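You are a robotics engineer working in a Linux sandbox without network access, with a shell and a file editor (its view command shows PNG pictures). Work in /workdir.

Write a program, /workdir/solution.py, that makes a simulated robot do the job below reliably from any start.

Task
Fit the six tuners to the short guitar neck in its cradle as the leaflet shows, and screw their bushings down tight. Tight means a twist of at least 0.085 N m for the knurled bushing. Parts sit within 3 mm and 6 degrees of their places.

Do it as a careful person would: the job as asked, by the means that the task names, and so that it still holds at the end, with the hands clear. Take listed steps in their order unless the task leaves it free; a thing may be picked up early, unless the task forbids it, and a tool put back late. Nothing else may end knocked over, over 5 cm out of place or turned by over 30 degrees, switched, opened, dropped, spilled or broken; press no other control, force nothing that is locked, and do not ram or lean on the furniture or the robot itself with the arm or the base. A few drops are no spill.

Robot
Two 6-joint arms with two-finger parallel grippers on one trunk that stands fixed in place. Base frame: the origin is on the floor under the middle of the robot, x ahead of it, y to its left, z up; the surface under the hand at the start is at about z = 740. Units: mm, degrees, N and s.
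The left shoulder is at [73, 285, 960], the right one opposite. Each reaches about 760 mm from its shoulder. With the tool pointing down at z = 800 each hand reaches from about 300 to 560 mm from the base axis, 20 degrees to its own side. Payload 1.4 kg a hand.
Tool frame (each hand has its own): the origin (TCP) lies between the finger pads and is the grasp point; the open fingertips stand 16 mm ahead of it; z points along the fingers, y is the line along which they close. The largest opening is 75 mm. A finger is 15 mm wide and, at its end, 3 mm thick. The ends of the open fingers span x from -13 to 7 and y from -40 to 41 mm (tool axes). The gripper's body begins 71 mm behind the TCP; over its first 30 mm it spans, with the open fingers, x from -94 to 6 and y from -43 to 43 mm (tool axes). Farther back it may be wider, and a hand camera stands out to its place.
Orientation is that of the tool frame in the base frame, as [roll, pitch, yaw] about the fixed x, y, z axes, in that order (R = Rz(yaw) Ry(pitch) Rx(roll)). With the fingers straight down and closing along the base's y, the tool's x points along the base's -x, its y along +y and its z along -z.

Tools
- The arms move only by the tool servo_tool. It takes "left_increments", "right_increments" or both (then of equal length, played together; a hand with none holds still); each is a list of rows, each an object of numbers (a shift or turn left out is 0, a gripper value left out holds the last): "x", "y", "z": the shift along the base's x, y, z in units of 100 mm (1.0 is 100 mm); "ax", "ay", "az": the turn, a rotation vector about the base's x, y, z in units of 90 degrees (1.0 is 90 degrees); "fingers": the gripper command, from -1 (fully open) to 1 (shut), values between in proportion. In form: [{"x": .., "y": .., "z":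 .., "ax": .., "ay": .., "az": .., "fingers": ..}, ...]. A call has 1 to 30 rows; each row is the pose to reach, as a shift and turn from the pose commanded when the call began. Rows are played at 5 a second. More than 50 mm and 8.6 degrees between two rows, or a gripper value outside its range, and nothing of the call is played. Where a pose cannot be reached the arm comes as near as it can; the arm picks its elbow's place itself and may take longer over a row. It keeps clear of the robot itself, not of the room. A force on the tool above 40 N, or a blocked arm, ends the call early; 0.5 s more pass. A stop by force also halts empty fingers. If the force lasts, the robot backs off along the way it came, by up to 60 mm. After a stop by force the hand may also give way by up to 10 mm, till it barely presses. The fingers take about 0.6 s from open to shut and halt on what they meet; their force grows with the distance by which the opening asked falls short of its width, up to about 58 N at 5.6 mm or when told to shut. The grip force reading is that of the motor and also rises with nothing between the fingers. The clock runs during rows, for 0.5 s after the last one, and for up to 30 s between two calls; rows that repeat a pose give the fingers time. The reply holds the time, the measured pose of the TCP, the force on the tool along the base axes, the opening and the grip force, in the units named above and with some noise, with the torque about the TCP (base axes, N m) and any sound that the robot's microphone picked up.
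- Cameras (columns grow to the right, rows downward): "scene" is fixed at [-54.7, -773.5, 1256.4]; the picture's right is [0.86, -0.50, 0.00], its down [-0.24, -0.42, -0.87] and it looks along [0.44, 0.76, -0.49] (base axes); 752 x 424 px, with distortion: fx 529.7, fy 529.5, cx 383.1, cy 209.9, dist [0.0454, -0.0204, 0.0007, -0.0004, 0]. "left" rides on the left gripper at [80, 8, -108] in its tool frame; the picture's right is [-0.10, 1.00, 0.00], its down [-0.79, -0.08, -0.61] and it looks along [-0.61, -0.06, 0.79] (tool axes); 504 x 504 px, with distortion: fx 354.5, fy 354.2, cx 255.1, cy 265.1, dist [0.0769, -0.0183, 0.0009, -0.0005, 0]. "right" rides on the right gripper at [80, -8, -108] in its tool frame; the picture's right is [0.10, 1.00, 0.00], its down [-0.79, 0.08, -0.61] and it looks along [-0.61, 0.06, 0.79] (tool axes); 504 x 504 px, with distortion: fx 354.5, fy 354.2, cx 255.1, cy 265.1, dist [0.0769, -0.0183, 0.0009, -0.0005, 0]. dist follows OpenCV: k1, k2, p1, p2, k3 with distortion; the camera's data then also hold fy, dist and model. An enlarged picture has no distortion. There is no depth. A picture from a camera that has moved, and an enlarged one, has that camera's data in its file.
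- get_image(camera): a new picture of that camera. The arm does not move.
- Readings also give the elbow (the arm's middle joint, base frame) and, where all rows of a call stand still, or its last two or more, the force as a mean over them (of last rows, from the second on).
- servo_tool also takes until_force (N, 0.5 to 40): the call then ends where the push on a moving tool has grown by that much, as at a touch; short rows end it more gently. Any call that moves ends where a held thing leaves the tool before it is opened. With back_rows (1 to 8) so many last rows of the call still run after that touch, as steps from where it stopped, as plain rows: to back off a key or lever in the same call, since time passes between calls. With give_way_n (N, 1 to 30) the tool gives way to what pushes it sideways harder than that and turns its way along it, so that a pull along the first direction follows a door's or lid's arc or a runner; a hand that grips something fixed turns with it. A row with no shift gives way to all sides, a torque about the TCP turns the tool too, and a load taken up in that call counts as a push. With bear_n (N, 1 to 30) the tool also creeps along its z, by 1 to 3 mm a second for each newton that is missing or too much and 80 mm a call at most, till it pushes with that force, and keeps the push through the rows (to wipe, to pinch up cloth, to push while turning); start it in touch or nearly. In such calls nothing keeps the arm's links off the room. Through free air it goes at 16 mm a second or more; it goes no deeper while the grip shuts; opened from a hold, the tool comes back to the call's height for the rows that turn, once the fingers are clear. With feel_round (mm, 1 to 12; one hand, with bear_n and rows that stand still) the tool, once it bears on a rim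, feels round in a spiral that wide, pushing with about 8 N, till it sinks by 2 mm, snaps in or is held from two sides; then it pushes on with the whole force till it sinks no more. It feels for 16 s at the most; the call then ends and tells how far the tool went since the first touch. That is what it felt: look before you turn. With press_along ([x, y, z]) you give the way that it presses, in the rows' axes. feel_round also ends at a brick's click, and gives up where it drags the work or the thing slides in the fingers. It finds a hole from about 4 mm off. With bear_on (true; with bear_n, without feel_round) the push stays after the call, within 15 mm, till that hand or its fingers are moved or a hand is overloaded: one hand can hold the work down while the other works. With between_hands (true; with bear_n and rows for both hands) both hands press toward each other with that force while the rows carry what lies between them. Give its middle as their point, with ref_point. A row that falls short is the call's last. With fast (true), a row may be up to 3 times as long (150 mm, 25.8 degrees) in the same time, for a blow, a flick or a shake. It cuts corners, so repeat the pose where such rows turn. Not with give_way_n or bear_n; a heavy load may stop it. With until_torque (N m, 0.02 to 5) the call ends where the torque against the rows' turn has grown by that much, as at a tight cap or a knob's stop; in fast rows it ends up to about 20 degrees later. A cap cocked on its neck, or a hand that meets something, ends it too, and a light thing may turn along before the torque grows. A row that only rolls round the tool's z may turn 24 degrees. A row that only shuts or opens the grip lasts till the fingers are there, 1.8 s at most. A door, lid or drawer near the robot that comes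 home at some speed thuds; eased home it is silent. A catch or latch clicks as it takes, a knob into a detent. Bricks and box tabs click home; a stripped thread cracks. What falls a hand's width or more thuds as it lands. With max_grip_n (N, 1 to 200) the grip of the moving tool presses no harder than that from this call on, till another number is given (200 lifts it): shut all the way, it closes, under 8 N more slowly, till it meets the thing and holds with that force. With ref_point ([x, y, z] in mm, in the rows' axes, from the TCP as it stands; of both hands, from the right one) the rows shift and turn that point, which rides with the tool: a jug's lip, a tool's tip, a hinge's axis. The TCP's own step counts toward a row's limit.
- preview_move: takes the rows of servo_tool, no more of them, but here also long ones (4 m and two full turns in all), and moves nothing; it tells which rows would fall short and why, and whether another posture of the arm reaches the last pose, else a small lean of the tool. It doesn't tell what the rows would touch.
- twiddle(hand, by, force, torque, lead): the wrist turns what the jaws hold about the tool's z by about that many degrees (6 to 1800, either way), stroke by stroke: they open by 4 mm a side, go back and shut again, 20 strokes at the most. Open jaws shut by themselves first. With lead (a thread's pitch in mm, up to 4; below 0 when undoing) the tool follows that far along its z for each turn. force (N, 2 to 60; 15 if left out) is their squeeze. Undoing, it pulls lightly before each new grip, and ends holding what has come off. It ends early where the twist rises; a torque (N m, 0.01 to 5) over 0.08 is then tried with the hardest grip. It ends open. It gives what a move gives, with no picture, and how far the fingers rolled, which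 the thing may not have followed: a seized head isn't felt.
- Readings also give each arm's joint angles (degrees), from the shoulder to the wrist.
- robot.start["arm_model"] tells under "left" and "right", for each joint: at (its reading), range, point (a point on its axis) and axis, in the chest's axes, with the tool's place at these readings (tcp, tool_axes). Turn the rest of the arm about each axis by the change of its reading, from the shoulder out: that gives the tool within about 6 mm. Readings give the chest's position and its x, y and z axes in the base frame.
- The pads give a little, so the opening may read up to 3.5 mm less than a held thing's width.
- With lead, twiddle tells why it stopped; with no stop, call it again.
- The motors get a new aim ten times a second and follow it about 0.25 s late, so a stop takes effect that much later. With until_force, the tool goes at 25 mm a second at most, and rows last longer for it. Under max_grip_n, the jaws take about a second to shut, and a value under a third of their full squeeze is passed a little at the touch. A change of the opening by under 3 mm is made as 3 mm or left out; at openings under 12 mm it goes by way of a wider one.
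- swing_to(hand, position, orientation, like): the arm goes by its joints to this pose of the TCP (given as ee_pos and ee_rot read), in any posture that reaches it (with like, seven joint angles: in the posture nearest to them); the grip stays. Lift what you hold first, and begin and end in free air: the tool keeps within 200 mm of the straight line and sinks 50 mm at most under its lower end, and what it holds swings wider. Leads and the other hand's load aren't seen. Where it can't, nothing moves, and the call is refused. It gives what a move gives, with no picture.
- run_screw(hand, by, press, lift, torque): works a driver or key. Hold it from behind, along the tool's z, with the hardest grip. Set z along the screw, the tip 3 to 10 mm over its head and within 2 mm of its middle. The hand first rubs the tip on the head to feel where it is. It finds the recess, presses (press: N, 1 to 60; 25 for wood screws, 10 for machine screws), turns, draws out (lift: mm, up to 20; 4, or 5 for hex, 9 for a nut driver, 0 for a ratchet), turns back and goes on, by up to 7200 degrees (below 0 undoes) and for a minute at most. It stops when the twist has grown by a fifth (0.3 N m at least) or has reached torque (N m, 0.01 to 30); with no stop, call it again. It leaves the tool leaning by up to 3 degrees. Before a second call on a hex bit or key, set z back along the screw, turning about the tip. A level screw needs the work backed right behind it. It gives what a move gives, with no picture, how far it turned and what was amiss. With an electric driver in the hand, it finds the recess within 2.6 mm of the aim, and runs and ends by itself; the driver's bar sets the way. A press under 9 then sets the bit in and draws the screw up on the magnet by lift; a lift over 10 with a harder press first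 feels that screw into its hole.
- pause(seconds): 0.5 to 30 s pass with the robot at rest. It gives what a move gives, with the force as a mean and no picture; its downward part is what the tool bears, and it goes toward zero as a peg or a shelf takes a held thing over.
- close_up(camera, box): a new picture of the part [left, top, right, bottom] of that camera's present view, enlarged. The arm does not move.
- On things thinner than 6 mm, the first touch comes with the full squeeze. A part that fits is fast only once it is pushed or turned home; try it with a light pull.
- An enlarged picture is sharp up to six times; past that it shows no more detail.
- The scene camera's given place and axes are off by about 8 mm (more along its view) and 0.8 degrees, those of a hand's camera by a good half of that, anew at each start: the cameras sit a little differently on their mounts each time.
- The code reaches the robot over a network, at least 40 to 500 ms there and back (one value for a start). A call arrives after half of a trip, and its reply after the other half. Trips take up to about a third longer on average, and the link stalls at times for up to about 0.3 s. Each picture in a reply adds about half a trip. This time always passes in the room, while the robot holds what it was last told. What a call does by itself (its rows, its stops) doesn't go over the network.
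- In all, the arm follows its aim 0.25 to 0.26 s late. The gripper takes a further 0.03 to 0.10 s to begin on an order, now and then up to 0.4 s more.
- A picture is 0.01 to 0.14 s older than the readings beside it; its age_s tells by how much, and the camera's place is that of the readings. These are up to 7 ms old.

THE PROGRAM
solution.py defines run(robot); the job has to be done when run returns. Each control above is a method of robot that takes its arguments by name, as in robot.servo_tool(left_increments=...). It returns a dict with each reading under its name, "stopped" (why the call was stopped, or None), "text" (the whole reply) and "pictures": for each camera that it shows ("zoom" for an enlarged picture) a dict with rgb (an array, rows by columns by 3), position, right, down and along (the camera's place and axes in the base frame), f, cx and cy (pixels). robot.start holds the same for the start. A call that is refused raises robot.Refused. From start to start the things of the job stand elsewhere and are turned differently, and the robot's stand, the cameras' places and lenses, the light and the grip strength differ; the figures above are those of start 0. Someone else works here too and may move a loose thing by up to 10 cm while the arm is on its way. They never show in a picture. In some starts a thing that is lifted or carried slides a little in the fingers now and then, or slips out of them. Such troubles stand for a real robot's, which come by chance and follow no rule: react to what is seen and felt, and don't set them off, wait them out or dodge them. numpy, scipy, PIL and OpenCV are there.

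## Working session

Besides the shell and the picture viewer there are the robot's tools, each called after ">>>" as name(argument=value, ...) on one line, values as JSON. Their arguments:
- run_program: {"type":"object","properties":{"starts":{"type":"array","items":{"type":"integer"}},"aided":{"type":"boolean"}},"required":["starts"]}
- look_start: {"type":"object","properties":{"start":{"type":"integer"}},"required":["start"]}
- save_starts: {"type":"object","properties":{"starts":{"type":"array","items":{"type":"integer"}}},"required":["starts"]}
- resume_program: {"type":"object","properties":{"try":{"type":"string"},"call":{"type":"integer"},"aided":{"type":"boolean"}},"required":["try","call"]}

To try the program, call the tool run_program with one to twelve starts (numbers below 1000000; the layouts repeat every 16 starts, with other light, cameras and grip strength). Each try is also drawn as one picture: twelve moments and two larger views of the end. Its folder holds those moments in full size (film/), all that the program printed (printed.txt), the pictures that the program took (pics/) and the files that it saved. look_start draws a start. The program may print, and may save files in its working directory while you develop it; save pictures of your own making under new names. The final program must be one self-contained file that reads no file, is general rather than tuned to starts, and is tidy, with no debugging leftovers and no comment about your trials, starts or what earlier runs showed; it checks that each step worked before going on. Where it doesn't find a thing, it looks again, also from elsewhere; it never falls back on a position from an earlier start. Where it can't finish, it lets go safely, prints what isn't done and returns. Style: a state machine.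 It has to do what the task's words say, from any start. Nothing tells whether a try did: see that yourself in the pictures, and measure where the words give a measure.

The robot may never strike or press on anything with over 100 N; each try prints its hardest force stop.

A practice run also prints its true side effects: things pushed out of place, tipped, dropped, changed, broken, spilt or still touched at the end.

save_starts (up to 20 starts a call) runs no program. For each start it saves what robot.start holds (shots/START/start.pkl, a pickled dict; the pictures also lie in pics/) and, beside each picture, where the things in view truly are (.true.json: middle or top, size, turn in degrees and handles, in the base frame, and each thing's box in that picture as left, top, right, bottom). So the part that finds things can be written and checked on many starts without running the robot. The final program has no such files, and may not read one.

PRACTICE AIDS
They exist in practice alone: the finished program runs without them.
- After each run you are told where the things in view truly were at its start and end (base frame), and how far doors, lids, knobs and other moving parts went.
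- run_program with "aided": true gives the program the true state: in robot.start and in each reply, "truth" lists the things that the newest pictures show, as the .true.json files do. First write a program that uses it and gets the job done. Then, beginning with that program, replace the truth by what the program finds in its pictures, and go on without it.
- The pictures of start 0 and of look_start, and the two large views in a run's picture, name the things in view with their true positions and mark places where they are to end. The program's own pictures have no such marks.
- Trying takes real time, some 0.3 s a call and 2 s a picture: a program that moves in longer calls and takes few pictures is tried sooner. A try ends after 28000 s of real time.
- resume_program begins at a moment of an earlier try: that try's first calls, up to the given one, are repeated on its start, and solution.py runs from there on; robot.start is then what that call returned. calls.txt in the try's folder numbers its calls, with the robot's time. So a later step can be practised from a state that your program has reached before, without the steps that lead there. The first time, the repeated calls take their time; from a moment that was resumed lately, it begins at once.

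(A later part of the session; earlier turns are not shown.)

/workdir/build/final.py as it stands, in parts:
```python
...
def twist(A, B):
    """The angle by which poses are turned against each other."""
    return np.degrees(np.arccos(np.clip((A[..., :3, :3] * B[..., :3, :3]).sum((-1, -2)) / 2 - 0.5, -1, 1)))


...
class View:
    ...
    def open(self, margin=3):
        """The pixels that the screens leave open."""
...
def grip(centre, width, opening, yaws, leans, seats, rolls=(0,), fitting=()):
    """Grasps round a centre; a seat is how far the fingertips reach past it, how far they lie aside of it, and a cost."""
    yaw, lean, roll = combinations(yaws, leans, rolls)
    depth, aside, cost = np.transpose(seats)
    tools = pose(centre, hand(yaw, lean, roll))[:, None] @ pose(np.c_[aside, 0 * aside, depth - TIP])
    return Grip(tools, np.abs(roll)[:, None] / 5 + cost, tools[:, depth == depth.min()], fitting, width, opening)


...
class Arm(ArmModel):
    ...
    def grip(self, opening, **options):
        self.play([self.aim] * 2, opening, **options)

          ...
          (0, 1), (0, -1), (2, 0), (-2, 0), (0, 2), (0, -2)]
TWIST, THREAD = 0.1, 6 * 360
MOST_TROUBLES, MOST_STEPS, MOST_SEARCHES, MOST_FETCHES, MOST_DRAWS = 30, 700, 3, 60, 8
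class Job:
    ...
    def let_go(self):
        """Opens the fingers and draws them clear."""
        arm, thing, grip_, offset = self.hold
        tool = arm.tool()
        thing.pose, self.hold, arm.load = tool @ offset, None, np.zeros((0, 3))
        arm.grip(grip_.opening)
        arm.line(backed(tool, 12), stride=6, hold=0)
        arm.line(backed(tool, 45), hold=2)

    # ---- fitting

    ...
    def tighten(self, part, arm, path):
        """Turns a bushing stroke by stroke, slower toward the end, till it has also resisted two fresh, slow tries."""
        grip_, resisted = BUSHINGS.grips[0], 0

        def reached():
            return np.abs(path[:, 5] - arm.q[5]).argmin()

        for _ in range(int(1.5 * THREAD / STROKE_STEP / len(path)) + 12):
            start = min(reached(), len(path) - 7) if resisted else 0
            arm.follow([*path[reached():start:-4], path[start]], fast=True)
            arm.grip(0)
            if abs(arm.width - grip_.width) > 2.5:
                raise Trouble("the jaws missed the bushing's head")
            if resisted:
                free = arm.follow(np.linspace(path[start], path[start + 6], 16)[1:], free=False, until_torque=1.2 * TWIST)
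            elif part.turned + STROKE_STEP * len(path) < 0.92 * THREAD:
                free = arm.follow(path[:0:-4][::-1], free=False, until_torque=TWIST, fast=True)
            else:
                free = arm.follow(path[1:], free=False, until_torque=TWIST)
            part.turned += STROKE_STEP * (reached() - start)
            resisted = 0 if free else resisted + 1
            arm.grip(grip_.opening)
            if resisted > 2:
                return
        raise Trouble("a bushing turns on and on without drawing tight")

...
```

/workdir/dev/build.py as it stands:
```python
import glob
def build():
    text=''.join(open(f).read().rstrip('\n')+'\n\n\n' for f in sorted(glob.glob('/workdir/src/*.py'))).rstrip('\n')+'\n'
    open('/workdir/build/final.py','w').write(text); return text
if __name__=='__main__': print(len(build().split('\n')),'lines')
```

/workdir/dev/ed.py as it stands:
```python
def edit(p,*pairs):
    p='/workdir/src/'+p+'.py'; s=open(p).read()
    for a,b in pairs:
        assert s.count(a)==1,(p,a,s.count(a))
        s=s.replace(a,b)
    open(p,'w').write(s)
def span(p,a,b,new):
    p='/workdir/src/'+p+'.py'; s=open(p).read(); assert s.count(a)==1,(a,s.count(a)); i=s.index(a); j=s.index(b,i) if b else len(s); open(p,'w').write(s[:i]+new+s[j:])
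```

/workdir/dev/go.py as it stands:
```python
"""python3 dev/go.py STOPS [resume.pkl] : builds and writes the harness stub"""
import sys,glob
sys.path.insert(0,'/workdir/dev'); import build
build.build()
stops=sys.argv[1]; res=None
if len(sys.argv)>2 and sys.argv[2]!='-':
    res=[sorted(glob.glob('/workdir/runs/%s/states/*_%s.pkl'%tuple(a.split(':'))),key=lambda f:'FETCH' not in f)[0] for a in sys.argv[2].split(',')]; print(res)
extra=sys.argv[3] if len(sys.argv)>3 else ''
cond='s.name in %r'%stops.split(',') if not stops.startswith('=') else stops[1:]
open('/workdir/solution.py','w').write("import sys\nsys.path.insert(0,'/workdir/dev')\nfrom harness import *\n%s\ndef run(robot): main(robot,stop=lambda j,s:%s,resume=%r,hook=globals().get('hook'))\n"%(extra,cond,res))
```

```bash
cd /workdir/dev; cat > /tmp/e.py <<'E'
import sys
sys.path.insert(0,'/workdir/dev')
from ed import *
edit('9_job',
 ('TWIST, THREAD = 0.1, 6 * 360','THREAD = 6 * 360\nTWISTS = 0.1, 0.12, 0.12, 0.18'),
 ('''"""Turns a bushing stroke by stroke, slower toward the end, till it has also resisted two fresh, slow tries."""''',
  '''"""Turns a bushing stroke by stroke till it has also resisted two fresh, slow tries; ends with a firmer twist."""'''),
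 ('len(path)) + 12):','len(path)) + 13):'),
 ('free=False, until_torque=1.2 * TWIST)','free=False, until_torque=twist)'),
 ('free=False, until_torque=TWIST, fast=True)','free=False, until_torque=twist, fast=True)'),
 ('free=False, until_torque=TWIST)','free=False, until_torque=twist)'),
 ('''            start = min(reached(), len(path) - 7) if resisted else 0
''','''            start, twist = min(reached(), len(path) - 7) if resisted else 0, TWISTS[resisted]
'''),
 ('''            resisted = 0 if free else resisted + 1
            arm.grip(grip_.opening)
            if resisted > 2:
                return
''','''            arm.grip(grip_.opening)
            if resisted == len(TWISTS) - 1:
                return
            resisted = 0 if free else resisted + 1
'''))
E
python3 /tmp/e.py; cd ..; python3 dev/build.py; python3 dev/lint.py; diff tmp/solution_068.py build/final.py; sed -n 1770,1795p build/final.py
python3 dev/go.py '=s.name=="FINISH" or sum(p.tight for p in j.scene.fitted(BUSHINGS).values())>=2' 067_start313:548 '
def hook(job,state):
    import harness
    tighten=Job.tighten; follow=Arm.follow
    def noted(self,path,*a,**k):
        q0=self.q[5]
        r=follow(self,path,*a,**k)
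        if "until_torque" in k and not r: log("      TQ asked",k["until_torque"],"rolled %.1f"%(self.q[5]-q0),harness.SPY.last["stopped"][:20])
        return r
    Arm.follow=noted
    def more(self,part,arm,path):
        tighten(self,part,arm,path)
        def truth(tag):
            arm.look(part.middle,100); log("  TRUE",tag,near(part.middle,2),"turned",part.turned)
        truth("program")
        mid=len(path)//2; at=np.abs(path[:,5]-arm.q[5]).argmin(); arm.follow([*path[at:mid:(4 if mid>at else -4)],path[mid]],fast=True)
        for tq in (0.085,0.085,0.12):
            arm.follow([path[mid-2],path[mid]]); arm.grip(0)
            arm.follow(np.linspace(path[mid],path[mid+6],16)[1:],free=False,until_torque=tq); arm.grip(25); truth(tq)
    Job.tighten=more
'
```

```text
2350 lines
lines 2349 long []
undefined set()
unused set()
unused attrs set()
[]
1779c1779,1780
< TWIST, THREAD = 0.1, 6 * 360
---
> THREAD = 6 * 360
> TWISTS = 0.1, 0.12, 0.12, 0.18
2198c2199
<         arm, tools = strokes(self.arms, foot, scene.relief(part))
---
>         arm, tools = strokes(self.arms, foot, scene.relief(part, scene.fitted(TUNERS).get(part.place)))
2218c2219
<         """Turns a bushing stroke by stroke, slower toward the end, till it has also resisted two fresh, slow tries."""
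---
>         """Turns a bushing stroke by stroke till it has also resisted two fresh, slow tries; ends with a firmer twist."""
2224,2225c2225,2226
<         for _ in range(int(1.5 * THREAD / STROKE_STEP / len(path)) + 12):
<             start = min(reached(), len(path) - 7) if resisted else 0
---
>         for _ in range(int(1.5 * THREAD / STROKE_STEP / len(path)) + 13):
>             start, twist = min(reached(), len(path) - 7) if resisted else 0, TWISTS[resisted]
2231c2232
<                 free = arm.follow(np.linspace(path[start], path[start + 6], 16)[1:], free=False, until_torque=1.2 * TWIST)
---
>                 free = arm.follow(np.linspace(path[start], path[start + 6], 16)[1:], free=False, until_torque=twist)
2233c2234
<                 free = arm.follow(path[:0:-4][::-1], free=False, until_torque=TWIST, fast=True)
---
>                 free = arm.follow(path[:0:-4][::-1], free=False, until_torque=twist, fast=True)
2235c2236
<                 free = arm.follow(path[1:], free=False, until_torque=TWIST)
---
>                 free = arm.follow(path[1:], free=False, until_torque=twist)
2237d2237
<             resisted = 0 if free else resisted + 1
2239c2239
<             if resisted > 2:
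---
>             if resisted == len(TWISTS) - 1:
2240a2241
>             resisted = 0 if free else resisted + 1


# A thing in the fingers; offset is its pose in the tool's frame.
Hold = namedtuple("Hold", "arm thing grip offset")

FIRST_LOOKS = [pose([320, y, 980], hand(yaw, 8)) for y, yaw in ((30, -15), (180, 0), (-60, -30))]
OVERVIEW = [(60, -190), (170, -60), (170, 100), (170, 280)]
PROBES = [(0, 0), (0, 0), (0, 0), (0.7, 0), (-0.7, 0), (0, 0), (1.3, 0), (-1.3, 0),
          (0, 1), (0, -1), (2, 0), (-2, 0), (0, 2), (0, -2)]
THREAD = 6 * 360
TWISTS = 0.1, 0.12, 0.12, 0.18
MOST_TROUBLES, MOST_STEPS, MOST_SEARCHES, MOST_FETCHES, MOST_DRAWS = 30, 700, 3, 60, 8


class Job:
    def __init__(self, robot):
        self.robot = robot
        self.arms = self.left, self.right = Arm("left", robot), Arm("right", robot)
        self.scene = Scene()
        self.out = set(self.arms)
        self.hold = self.route = self.place = self.goal = self.neck_home = None
        self.focus, self.searches, self.eyes = None, 0, []
        self.calibrated = self.neck_seated = self.inspected = False
        self.failed_grasps = ()
        self.troubles = self.fetches = self.draws = 0

['/workdir/runs/067_start313/states/SCREW_548.pkl']
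```

>>> run_program(starts=[313], aided=true)

```text
start 313: the program ran to its end; ended at 103 s after 63 calls; force stops 0; side effects: none; picture: runs/070_start313/film.png
truly, at the start (base frame, mm): short guitar neck middle [491.0, 256.0, 753.0], turned -93.0 degrees; sealed tuner middle [683.0, -214.0, 760.0], turned -46.0 degrees; sealed tuner middle [359.0, -314.0, 760.0], turned -124.0 degrees; sealed tuner middle [387.0, -210.0, 769.0], turned -180.0 degrees; sealed tuner middle [455.0, -199.0, 769.0], turned -76.0 degrees; sealed tuner middle [243.0, -233.0, 760.0], turned -97.0 degrees; sealed tuner middle [570.0, -194.0, 760.0], turned 55.0 degrees; knurled bushing middle [580.0, -84.0, 746.0], turned 118.0 degrees; knurled bushing middle [569.0, -4.0, 746.0], turned 122.0 degrees; knurled bushing middle [446.0, -137.0, 755.0], turned -135.0 degrees; knurled bushing middle [455.0, -87.0, 746.0], turned -87.0 degrees; knurled bushing middle [423.0, -97.0, 746.0], turned -135.0 degrees; knurled bushing middle [492.0, -138.0, 755.0], turned -21.0 degrees; neck cradle middle [367.0, 220.0, 765.0], turned -90.0 degrees; tuner board middle [407.0, -185.0, 749.0], turned -90.0 degrees
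truly, at the end (base frame, mm): short guitar neck middle [491.0, 256.0, 753.0], turned -93.0 degrees; sealed tuner middle [683.0, -214.0, 760.0], turned -46.0 degrees; sealed tuner middle [359.0, -314.0, 760.0], turned -124.0 degrees; sealed tuner middle [387.0, -210.0, 769.0], turned -180.0 degrees; sealed tuner middle [455.0, -199.0, 769.0], turned -76.0 degrees; sealed tuner middle [243.0, -233.0, 760.0], turned -97.0 degrees; sealed tuner middle [570.0, -194.0, 760.0], turned 55.0 degrees; knurled bushing middle [580.0, -84.0, 746.0], turned 118.0 degrees; knurled bushing middle [569.0, -4.0, 746.0], turned 122.0 degrees; knurled bushing middle [446.0, -137.0, 755.0], turned -135.0 degrees; knurled bushing middle [455.0, -87.0, 746.0], turned -87.0 degrees; knurled bushing middle [423.0, -97.0, 746.0], turned -135.0 degrees; knurled bushing middle [492.0, -138.0, 755.0], turned -21.0 degrees; tuner board middle [407.0, -185.0, 749.0], turned -90.0 degrees; neck cradle middle [367.0, 220.0, 765.0], turned -90.0 degrees; tuner leaflet middle [751.0, 96.0, 873.0], turned -85.0 degrees
Trouble in SCREW: the right arm was stopped: out of reach
Trouble in INSPECT: the right arm was stopped: out of reach
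Trouble in INSPECT: the right arm was stopped: out of reach
Trouble in INSPECT: the right arm was stopped: out of reach
Trouble in INSPECT: the right arm was stopped: out of reach
Trouble in INSPECT: the right arm was stopped: out of reach
Trouble in INSPECT: the right arm was stopped: out of reach
Trouble in INSPECT: the right arm was stopped: out of reach
Trouble in INSPECT: the right arm was stopped: out of reach
Trouble in INSPECT: the right arm was stopped: out of reach
Trouble in INSPECT: the right arm was stopped: out of reach
Trouble in INSPECT: the right arm was stopped: out of reach
Trouble in INSPECT: the right arm was stopped: out of reach
Trouble in INSPECT: the right arm was stopped: out of reach
Trouble in INSPECT: the right arm was stopped: out of reach
Trouble in INSPECT: the right arm was stopped: out of reach
Trouble in INSPECT: the right arm was stopped: out of reach
Trouble in INSPECT: the right arm was stopped: out of reach
Trouble in INSPECT: the right arm was stopped: out of reach
Trouble in INSPECT: the right arm was stopped: out of reach
Trouble in INSPECT: the right arm was stopped: out of reach
Trouble in INSPECT: the right arm was stopped: out of reach
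Trouble in INSPECT: the right arm was stopped: out of reach
Trouble in INSPECT: the right arm was stopped: out of reach
Trouble in INSPECT: the right arm was stopped: out of reach
Trouble in INSPECT: the right arm was stopped: out of reach
Trouble in INSPECT: the right arm was stopped: out of reach
Trouble in INSPECT: the right arm was stopped: out of reach
Trouble in INSPECT: the right arm was stopped: out of reach
Trouble in INSPECT: the right arm was stopped: out of reach
Trouble in INSPECT: the right arm was stopped: out of reach
[611 t=102 real=83 pics=0]
```

>>> resume_program(try="067_start313", call=548, aided=true)

```text
start 313: the program ran to its end; ended at 1351 s after 160 calls; force stops 0; side effects: none; picture: runs/071_start313/film.png
truly, at the start (base frame, mm): short guitar neck middle [491.0, 256.0, 753.0], turned -93.0 degrees; sealed tuner middle [683.0, -214.0, 760.0], turned -46.0 degrees; sealed tuner middle [359.0, -314.0, 760.0], turned -124.0 degrees; sealed tuner middle [387.0, -210.0, 769.0], turned -180.0 degrees; sealed tuner middle [455.0, -199.0, 769.0], turned -76.0 degrees; sealed tuner middle [243.0, -233.0, 760.0], turned -97.0 degrees; sealed tuner middle [570.0, -194.0, 760.0], turned 55.0 degrees; knurled bushing middle [580.0, -84.0, 746.0], turned 118.0 degrees; knurled bushing middle [569.0, -4.0, 746.0], turned 122.0 degrees; knurled bushing middle [446.0, -137.0, 755.0], turned -135.0 degrees; knurled bushing middle [455.0, -87.0, 746.0], turned -87.0 degrees; knurled bushing middle [423.0, -97.0, 746.0], turned -135.0 degrees; knurled bushing middle [492.0, -138.0, 755.0], turned -21.0 degrees; neck cradle middle [367.0, 220.0, 765.0], turned -90.0 degrees; tuner board middle [407.0, -185.0, 749.0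], turned -90.0 degrees
truly, at the end (base frame, mm): short guitar neck middle [366.0, 212.0, 790.0], turned -90.0 degrees; sealed tuner middle [405.0, 36.0, 786.0], turned -94.0 degrees; sealed tuner middle [405.0, -47.0, 786.0], turned -93.0 degrees; sealed tuner middle [405.0, -5.0, 785.0], turned -90.0 degrees; sealed tuner middle [327.0, 37.0, 785.0], turned 90.0 degrees; knurled bushing middle [342.0, 37.0, 798.0], turned 74.0 degrees; knurled bushing middle [390.0, -5.0, 798.0], turned -149.0 degrees; knurled bushing middle [390.0, -47.0, 792.0], turned -58.0 degrees; knurled bushing middle [390.0, 37.0, 792.0], turned -76.0 degrees; neck cradle middle [367.0, 220.0, 765.0], turned -90.0 degrees; tuner board middle [407.0, -185.0, 749.0], turned -90.0 degrees; red plug middle [469.0, -550.0, 746.0], turned 90.0 degrees; tuner leaflet middle [751.0, 96.0, 873.0], turned -85.0 degrees; red patch lead middle [489.0, -466.0, 743.0]; red plug middle [509.0, -550.0, 746.0], turned 86.0 degrees; blue plug middle [551.0, -550.0, 746.0], turned 125.0 degrees
[708 t=1350 real=676 pics=12]
```

```bash
cd /workdir; grep -E "TRUE|TQ|strokes|PRINT|Trace" runs/071_start313/log.txt; python3 dev/build.py; cp build/final.py solution.py; cp build/final.py tmp/solution_072.py; rm -rf tmp/src_072; cp -r src tmp/src_072; md5sum solution.py
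```

```text
  strokes right 235 lean 0 q3min 74
      TQ asked 0.1 rolled 140.0 stopped in row 30 (r
      TQ asked 0.12 rolled 1.2 stopped in row 3 (ri
      TQ asked 0.12 rolled 2.4 stopped in row 3 (ri
      TQ asked 0.18 rolled 5.3 stopped in row 4 (ri
  TRUE program bush[391, -47, 792] y-53 t0 tune[406, -48, 786] y-93 t0 turned 2225
      TQ asked 0.085 rolled 2.2 stopped in row 3 (ri
  TRUE 0.085 bush[391, -47, 792] y-55 t0 tune[406, -48, 786] y-93 t0 turned 2225
      TQ asked 0.085 rolled 1.1 stopped in row 3 (ri
  TRUE 0.085 bush[391, -47, 792] y-56 t0 tune[406, -48, 786] y-93 t0 turned 2225
      TQ asked 0.12 rolled 1.5 stopped in row 3 (ri
  TRUE 0.12 bush[391, -47, 792] y-58 t0 tune[406, -48, 786] y-93 t0 turned 2225
  strokes left 235 lean 0 q3min 74
      TQ asked 0.1 rolled 13.7 stopped in row 4 (le
      TQ asked 0.12 rolled 2.3 stopped in row 3 (le
      TQ asked 0.12 rolled 3.1 stopped in row 3 (le
      TQ asked 0.18 rolled 2.6 stopped in row 4 (le
  TRUE program bush[390, 37, 792] y-62 t0 tune[405, 36, 786] y-94 t0 turned 2315
      TQ asked 0.085 rolled 10.7 stopped in row 7 (le
  TRUE 0.085 bush[390, 37, 792] y-73 t0 tune[405, 36, 786] y-94 t0 turned 2315
      TQ asked 0.085 rolled 1.5 stopped in row 3 (le
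  TRUE 0.085 bush[391, 37, 792] y-75 t0 tune[406, 36, 786] y-94 t0 turned 2315
      TQ asked 0.12 rolled 1.0 stopped in row 3 (le
  TRUE 0.12 bush[390, 37, 792] y-76 t0 tune[405, 36, 786] y-94 t0 turned 2315
2350 lines
7bc2060bd4e302df546bea9829a82f58  solution.py
```

```bash
cd /workdir; python3 dev/go.py '=s.name=="FINISH" or sum(p.tight for p in j.scene.fitted(BUSHINGS).values())>=2' 067_start313:548 '
def hook(job,state):
    import harness
    tighten=Job.tighten; follow=Arm.follow
    def noted(self,path,*a,**k):
        q0=self.q[5]
        r=follow(self,path,*a,**k)
        if "until_torque" in k: log("      TQ asked",k["until_torque"],r,"rolled %.1f q6 %.1f lag %.2f"%(self.q[5]-q0,self.q[5],(self.aim-self.q)[5]),harness.SPY.last[self.side+"_wrist_torque"][2],(harness.SPY.last["stopped"] or "")[:20])
        return r
    Arm.follow=noted
    def more(self,part,arm,path):
        tighten(self,part,arm,path)
        def truth(tag):
            arm.look(part.middle,100); log("  TRUE",tag,near(part.middle,2),"turned",part.turned)
        def at(s): return np.array([np.interp(s,np.arange(len(path)),path[:,i]) for i in range(6)])
        def note(tag): log("   STEP",tag,"q6 %.1f lag %.2f tq %.2f"%(arm.q[5],(arm.aim-arm.q)[5],harness.SPY.last[arm.side+"_wrist_torque"][2]),"w %.1f"%arm.width,arm.force)
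        truth("program")
        mid=len(path)//2; a=np.abs(path[:,5]-arm.q[5]).argmin(); arm.follow([*path[a:mid:(4 if mid>a else -4)],path[mid-2]],fast=True)
        for s in (-1,-0.5,0): arm.follow([at(mid+s)],free=False); note("open")
        arm.grip(0); note("shut"); truth("shut")
        for s in np.arange(0.6,3.7,0.6): arm.follow([at(mid+s)],free=False); note("fwd")
        truth("fwd")
        for s in np.arange(2.6,-11,-1.0): arm.follow([at(mid+s)],free=False); note("back")
        truth("back")
        for s in np.arange(-9.4,3.7,1.0): arm.follow([at(mid+s)],free=False); note("fwd")
        arm.grip(25); truth("end")
    Job.tighten=more
'
```

```text
['/workdir/runs/067_start313/states/SCREW_548.pkl']
```

>>> resume_program(try="067_start313", call=548, aided=true)

```text
start 313: the program ran to its end; ended at 1414 s after 212 calls; force stops 0; side effects: none; picture: runs/072_start313/film.png
truly, at the start (base frame, mm): short guitar neck middle [491.0, 256.0, 753.0], turned -93.0 degrees; sealed tuner middle [683.0, -214.0, 760.0], turned -46.0 degrees; sealed tuner middle [359.0, -314.0, 760.0], turned -124.0 degrees; sealed tuner middle [387.0, -210.0, 769.0], turned -180.0 degrees; sealed tuner middle [455.0, -199.0, 769.0], turned -76.0 degrees; sealed tuner middle [243.0, -233.0, 760.0], turned -97.0 degrees; sealed tuner middle [570.0, -194.0, 760.0], turned 55.0 degrees; knurled bushing middle [580.0, -84.0, 746.0], turned 118.0 degrees; knurled bushing middle [569.0, -4.0, 746.0], turned 122.0 degrees; knurled bushing middle [446.0, -137.0, 755.0], turned -135.0 degrees; knurled bushing middle [455.0, -87.0, 746.0], turned -87.0 degrees; knurled bushing middle [423.0, -97.0, 746.0], turned -135.0 degrees; knurled bushing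 middle [492.0, -138.0, 755.0], turned -21.0 degrees; neck cradle middle [367.0, 220.0, 765.0], turned -90.0 degrees; tuner board middle [407.0, -185.0, 749.0], turned -90.0 degrees
truly, at the end (base frame, mm): short guitar neck middle [366.0, 212.0, 790.0], turned -90.0 degrees; sealed tuner middle [405.0, 36.0, 786.0], turned -94.0 degrees; sealed tuner middle [405.0, -48.0, 786.0], turned -94.0 degrees; sealed tuner middle [405.0, -5.0, 785.0], turned -90.0 degrees; sealed tuner middle [327.0, 37.0, 785.0], turned 90.0 degrees; knurled bushing middle [342.0, 37.0, 798.0], turned 74.0 degrees; knurled bushing middle [390.0, -5.0, 798.0], turned -150.0 degrees; knurled bushing middle [390.0, 37.0, 792.0], turned -69.0 degrees; neck cradle middle [367.0, 220.0, 765.0], turned -90.0 degrees; tuner board middle [407.0, -185.0, 749.0], turned -90.0 degrees; red plug middle [469.0, -550.0, 746.0], turned 90.0 degrees; tuner leaflet middle [751.0, 96.0, 873.0], turned -85.0 degrees; red patch lead middle [489.0, -466.0, 743.0]; red plug middle [509.0, -550.0, 746.0], turned 86.0 degrees; blue plug middle [551.0, -550.0, 746.0], turned 125.0 degrees; blue patch lead middle [571.0, -466.0, 743.0]
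[760 t=1414 real=913 pics=14]
```

```bash
cd /workdir; cp tmp/solution_068.py solution.py; grep -E "TRUE|TQ|STEP|strokes|PRINT|Trace" runs/072_start313/log.txt
```

```text
  strokes right 235 lean 0 q3min 74
      TQ asked 0.1 True rolled 217.4 q6 112.3 lag 1.46 0.04 
      TQ asked 0.1 True rolled 218.0 q6 112.3 lag 1.53 0.07 
      TQ asked 0.1 True rolled 218.3 q6 112.4 lag 1.44 0.06 
      TQ asked 0.1 True rolled 218.5 q6 112.9 lag 0.96 0.07 
      TQ asked 0.1 True rolled 218.5 q6 112.5 lag 1.29 0.02 
      TQ asked 0.1 True rolled 218.1 q6 112.3 lag 1.53 0.03 
      TQ asked 0.1 True rolled 218.7 q6 112.8 lag 1.02 0.06 
      TQ asked 0.1 True rolled 218.6 q6 112.7 lag 1.09 0.01 
      TQ asked 0.1 True rolled 218.8 q6 113.0 lag 0.88 0.05 
      TQ asked 0.1 False rolled 134.5 q6 28.7 lag 0.00 -0.13 stopped in row 30 (r
      TQ asked 0.12 False rolled 2.3 q6 27.0 lag 0.00 -0.16 stopped in row 3 (ri
      TQ asked 0.12 False rolled 1.4 q6 26.4 lag 0.00 -0.11 stopped in row 3 (ri
      TQ asked 0.18 False rolled 2.4 q6 28.5 lag 0.00 -0.16 stopped in row 4 (ri
  TRUE program bush[391, -47, 792] y-64 t0 tune[406, -48, 786] y-94 t0 turned 2215
   STEP open q6 -1.8 lag 1.52 tq 0.04 w 24.5 [-3.8 -1.6  0.3]
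   STEP open q6 0.2 lag 1.83 tq 0.04 w 24.5 [3.7 2.3 0. ]
   STEP open q6 2.7 lag 1.59 tq 0.02 w 24.5 [-3.7 -3.1  0.7]
   STEP shut q6 2.8 lag 1.52 tq 0.05 w 12.5 [-4.9  -3.83  0.48]
  TRUE shut bush[391, -47, 792] y-64 t0 tune[406, -48, 786] y-94 t0 turned 2215
   STEP fwd q6 4.2 lag 2.74 tq 0.23 w 12.5 [4.8 4.2 2.8]
   STEP fwd q6 6.8 lag 2.89 tq 0.27 w 12.5 [3.1 2.2 3.7]
   STEP fwd q6 9.4 lag 3.03 tq 0.30 w 12.5 [4.3 4.1 4. ]
   STEP fwd q6 12.1 lag 3.04 tq 0.28 w 12.5 [5.5 4.3 3.5]
   STEP fwd q6 14.5 lag 3.30 tq 0.32 w 12.5 [-5.2 -3.9  0.1]
   STEP fwd q6 17.3 lag 3.26 tq 0.33 w 12.5 [3.1 2.7 4.6]
  TRUE fwd bush[391, -47, 792] y-80 t0 tune[406, -48, 785] y-95 t0 turned 2215
   STEP back q6 16.0 lag -0.97 tq -0.28 w 12.5 [-5.  -4.3  0.5]
   STEP back q6 11.6 lag -1.08 tq -0.26 w 12.5 [1.7 0.6 2.7]
   STEP back q6 7.2 lag -1.21 tq -0.21 w 12.5 [-5.1 -2.9  0.3]
   STEP back q6 2.1 lag -0.61 tq -0.24 w 12.5 [4.4 4.6 3.6]
   STEP back q6 -2.7 lag -0.32 tq -0.16 w 12.5 [2.  2.2 2.4]
   STEP back q6 -7.2 lag -0.35 tq -0.14 w 12.5 [2.9 2.1 2.8]
   STEP back q6 -11.9 lag -0.16 tq -0.10 w 12.5 [4.9 4.3 4.6]
   STEP back q6 -16.6 lag -0.04 tq -0.10 w 12.5 [5.2 3.3 3.9]
   STEP back q6 -21.0 lag -0.16 tq -0.10 w 12.5 [2.8 2.5 3. ]
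   STEP back q6 -25.9 lag 0.15 tq -0.07 w 12.5 [4.7 3.9 2.4]
   STEP back q6 -30.4 lag 0.09 tq -0.05 w 12.5 [-0.7 -1.5 -0.7]
   STEP back q6 -34.8 lag -0.09 tq -0.09 w 12.5 [ 0.3  0.1 -0.1]
   STEP back q6 -39.5 lag -0.03 tq -0.08 w 12.5 [3.6 3.6 1.9]
   STEP back q6 -44.5 lag 0.29 tq -0.09 w 12.5 [3.9 3.9 2. ]
  TRUE back bush[391, -47, 792] y-15 t0 tune[406, -48, 785] y-93 t0 turned 2215
   STEP fwd q6 -40.6 lag 2.06 tq 0.04 w 12.5 [-4.  -3.6  0.6]
   STEP fwd q6 -36.1 lag 2.20 tq 0.10 w 12.5 [-3.1 -3.4  2.1]
   STEP fwd q6 -31.3 lag 2.01 tq 0.09 w 12.5 [-5.1 -3.1  1.3]
   STEP fwd q6 -26.9 lag 2.14 tq 0.08 w 12.5 [-4.3 -3.3  1.9]
   STEP fwd q6 -22.3 lag 2.09 tq 0.08 w 12.5 [-4.1 -4.5  2.9]
   STEP fwd q6 -17.8 lag 2.13 tq 0.08 w 12.5 [-4.5 -4.4  0.2]
   STEP fwd q6 -13.4 lag 2.27 tq 0.13 w 12.5 [-4.1 -4.8  2.6]
   STEP fwd q6 -9.2 lag 2.62 tq 0.15 w 12.5 [-2.1 -2.5  0.5]
   STEP fwd q6 -4.7 lag 2.66 tq 0.17 w 12.5 [-4.6 -3.   0.5]
   STEP fwd q6 -0.3 lag 2.77 tq 0.21 w 12.5 [-3.4 -1.7  1.8]
   STEP fwd q6 4.0 lag 3.01 tq 0.27 w 12.5 [2.9 3.3 2.7]
   STEP fwd q6 8.3 lag 3.24 tq 0.30 w 12.5 [-1.   0.8  1.4]
   STEP fwd q6 12.6 lag 3.38 tq 0.31 w 12.5 [6.  3.6 3.1]
   STEP fwd q6 17.1 lag 3.50 tq 0.39 w 12.5 [3.8 2.6 2.4]
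  TRUE end bush[391, -47, 792] y-82 t0 tune[406, -48, 786] y-95 t0 turned 2215
  strokes left 235 lean 0 q3min 74
      TQ asked 0.1 True rolled 217.6 q6 108.7 lag 1.40 0.06 
      TQ asked 0.1 True rolled 218.1 q6 108.9 lag 1.31 0.05 
      TQ asked 0.1 True rolled 218.1 q6 108.7 lag 1.48 0.05 
      TQ asked 0.1 True rolled 218.8 q6 109.2 lag 0.92 0.06 
      TQ asked 0.1 True rolled 217.7 q6 108.5 lag 1.66 0.03 
      TQ asked 0.1 True rolled 218.6 q6 108.9 lag 1.25 0.04 
      TQ asked 0.1 True rolled 218.2 q6 108.7 lag 1.48 0.04 
      TQ asked 0.1 True rolled 218.4 q6 109.0 lag 1.12 0.08 
      TQ asked 0.1 True rolled 218.7 q6 109.2 lag 0.98 0.07 
      TQ asked 0.1 False rolled 185.3 q6 76.1 lag 0.00 -0.18 stopped in row 10 (l
      TQ asked 0.12 False rolled 1.4 q6 74.3 lag 0.00 -0.21 stopped in row 3 (le
      TQ asked 0.12 False rolled 1.3 q6 75.1 lag 0.00 -0.12 stopped in row 3 (le
      TQ asked 0.18 False rolled 1.0 q6 74.9 lag 0.00 -0.11 stopped in row 3 (le
  TRUE program bush[390, 37, 792] y-62 t0 tune[405, 36, 786] y-94 t0 turned 2265
   STEP open q6 -4.6 lag 1.15 tq 0.04 w 24.6 [ 2.8 -1.9 -1.3]
   STEP open q6 -2.2 lag 0.99 tq 0.05 w 24.6 [ 2.5 -1.8 -0.3]
   STEP open q6 0.0 lag 1.02 tq 0.02 w 24.6 [ 2.7 -1.3  0.9]
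   STEP shut q6 0.0 lag 1.03 tq 0.06 w 12.7 [ 0.66 -0.71  0.21]
  TRUE shut bush[390, 37, 792] y-62 t0 tune[405, 36, 786] y-94 t0 turned 2265
   STEP fwd q6 1.2 lag 2.58 tq 0.26 w 12.7 [-3.8  1.8  0.7]
   STEP fwd q6 3.8 lag 2.61 tq 0.27 w 12.7 [ 5.1 -5.   3.4]
   STEP fwd q6 6.4 lag 2.82 tq 0.30 w 12.7 [-1.4 -0.1  1.9]
   STEP fwd q6 9.2 lag 2.64 tq 0.27 w 12.5 [ 4.7 -4.2  4.1]
   STEP fwd q6 12.0 lag 2.61 tq 0.31 w 12.5 [-5.9  2.9  2.4]
   STEP fwd q6 14.6 lag 2.70 tq 0.31 w 12.4 [ 0.3 -0.9  1.8]
  TRUE fwd bush[390, 37, 792] y-71 t0 tune[405, 36, 786] y-95 t0 turned 2265
   STEP back q6 13.1 lag -1.54 tq -0.28 w 12.4 [-2.5  0.7  3.6]
   STEP back q6 8.4 lag -1.29 tq -0.26 w 12.4 [-5.6  4.8 -0.1]
   STEP back q6 3.5 lag -0.91 tq -0.21 w 12.4 [-4.7  5.5  0.1]
   STEP back q6 -1.0 lag -0.93 tq -0.16 w 12.4 [ 5.7 -5.   2.7]
   STEP back q6 -6.0 lag -0.48 tq -0.12 w 12.4 [-5.7  3.6  0.6]
   STEP back q6 -10.3 lag -0.71 tq -0.11 w 12.4 [-3.1  1.7  0. ]
   STEP back q6 -15.2 lag -0.38 tq -0.10 w 12.4 [ 2.8 -2.2  1.8]
   STEP back q6 -19.7 lag -0.38 tq -0.06 w 12.4 [-4.4  1.4  0. ]
   STEP back q6 -24.3 lag -0.32 tq -0.08 w 12.4 [ 4.1 -3.   1.2]
   STEP back q6 -29.2 lag 0.03 tq -0.03 w 12.4 [ 1.7 -0.9  0.3]
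   STEP back q6 -33.7 lag -0.10 tq -0.08 w 12.4 [ 3.9 -3.6  4.3]
   STEP back q6 -38.4 lag 0.02 tq -0.06 w 12.4 [ 4.9 -3.4  2.4]
   STEP back q6 -42.8 lag -0.18 tq -0.03 w 12.4 [ 2.1 -2.1  1.5]
   STEP back q6 -47.5 lag -0.16 tq -0.04 w 12.4 [ 3.9 -2.6  0.9]
  TRUE back bush[390, 37, 792] y-3 t0 tune[405, 36, 785] y-93 t0 turned 2265
   STEP fwd q6 -43.4 lag 1.55 tq 0.07 w 12.4 [-5.3  3.1 -0.3]
   STEP fwd q6 -38.4 lag 1.25 tq 0.07 w 12.4 [-5.5  2.9  0.7]
   STEP fwd q6 -34.1 lag 1.49 tq 0.03 w 12.4 [-4.8  3.1  1.2]
   STEP fwd q6 -29.4 lag 1.36 tq 0.07 w 12.4 [ 0.7 -1.   4.7]
   STEP fwd q6 -24.7 lag 1.31 tq 0.09 w 12.4 [-5.3  3.   0.4]
   STEP fwd q6 -20.4 lag 1.56 tq 0.06 w 12.4 [-4.5  3.5  1. ]
   STEP fwd q6 -15.9 lag 1.57 tq 0.11 w 12.4 [ 3.4 -3.   4.6]
   STEP fwd q6 -11.7 lag 1.85 tq 0.11 w 12.4 [ 1.3 -2.3  0.8]
   STEP fwd q6 -7.2 lag 1.94 tq 0.14 w 12.4 [ 2.2 -2.5  2.9]
   STEP fwd q6 -2.7 lag 1.91 tq 0.17 w 12.4 [-5.7  2.8  0.2]
   STEP fwd q6 1.5 lag 2.27 tq 0.25 w 12.4 [ 4.7 -4.7  3.5]
   STEP fwd q6 5.8 lag 2.48 tq 0.27 w 12.4 [-0.8  1.   0.2]
   STEP fwd q6 10.1 lag 2.67 tq 0.28 w 12.4 [ 3.8 -3.9  0.9]
   STEP fwd q6 14.4 lag 2.96 tq 0.29 w 12.4 [ 3.6 -2.7  2.1]
  TRUE end bush[390, 37, 792] y-69 t0 tune[405, 36, 786] y-94 t0 turned 2265
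```

```bash
cd /workdir; python3 dev/build.py; python3 dev/lint.py; cp build/final.py solution.py; cmp solution.py tmp/solution_072.py && md5sum solution.py; python3 -c "import ast;ast.parse(open('solution.py').read())"
```

```text
2350 lines
lines 2349 long []
undefined set()
unused set()
unused attrs set()
[]
7bc2060bd4e302df546bea9829a82f58  solution.py
```

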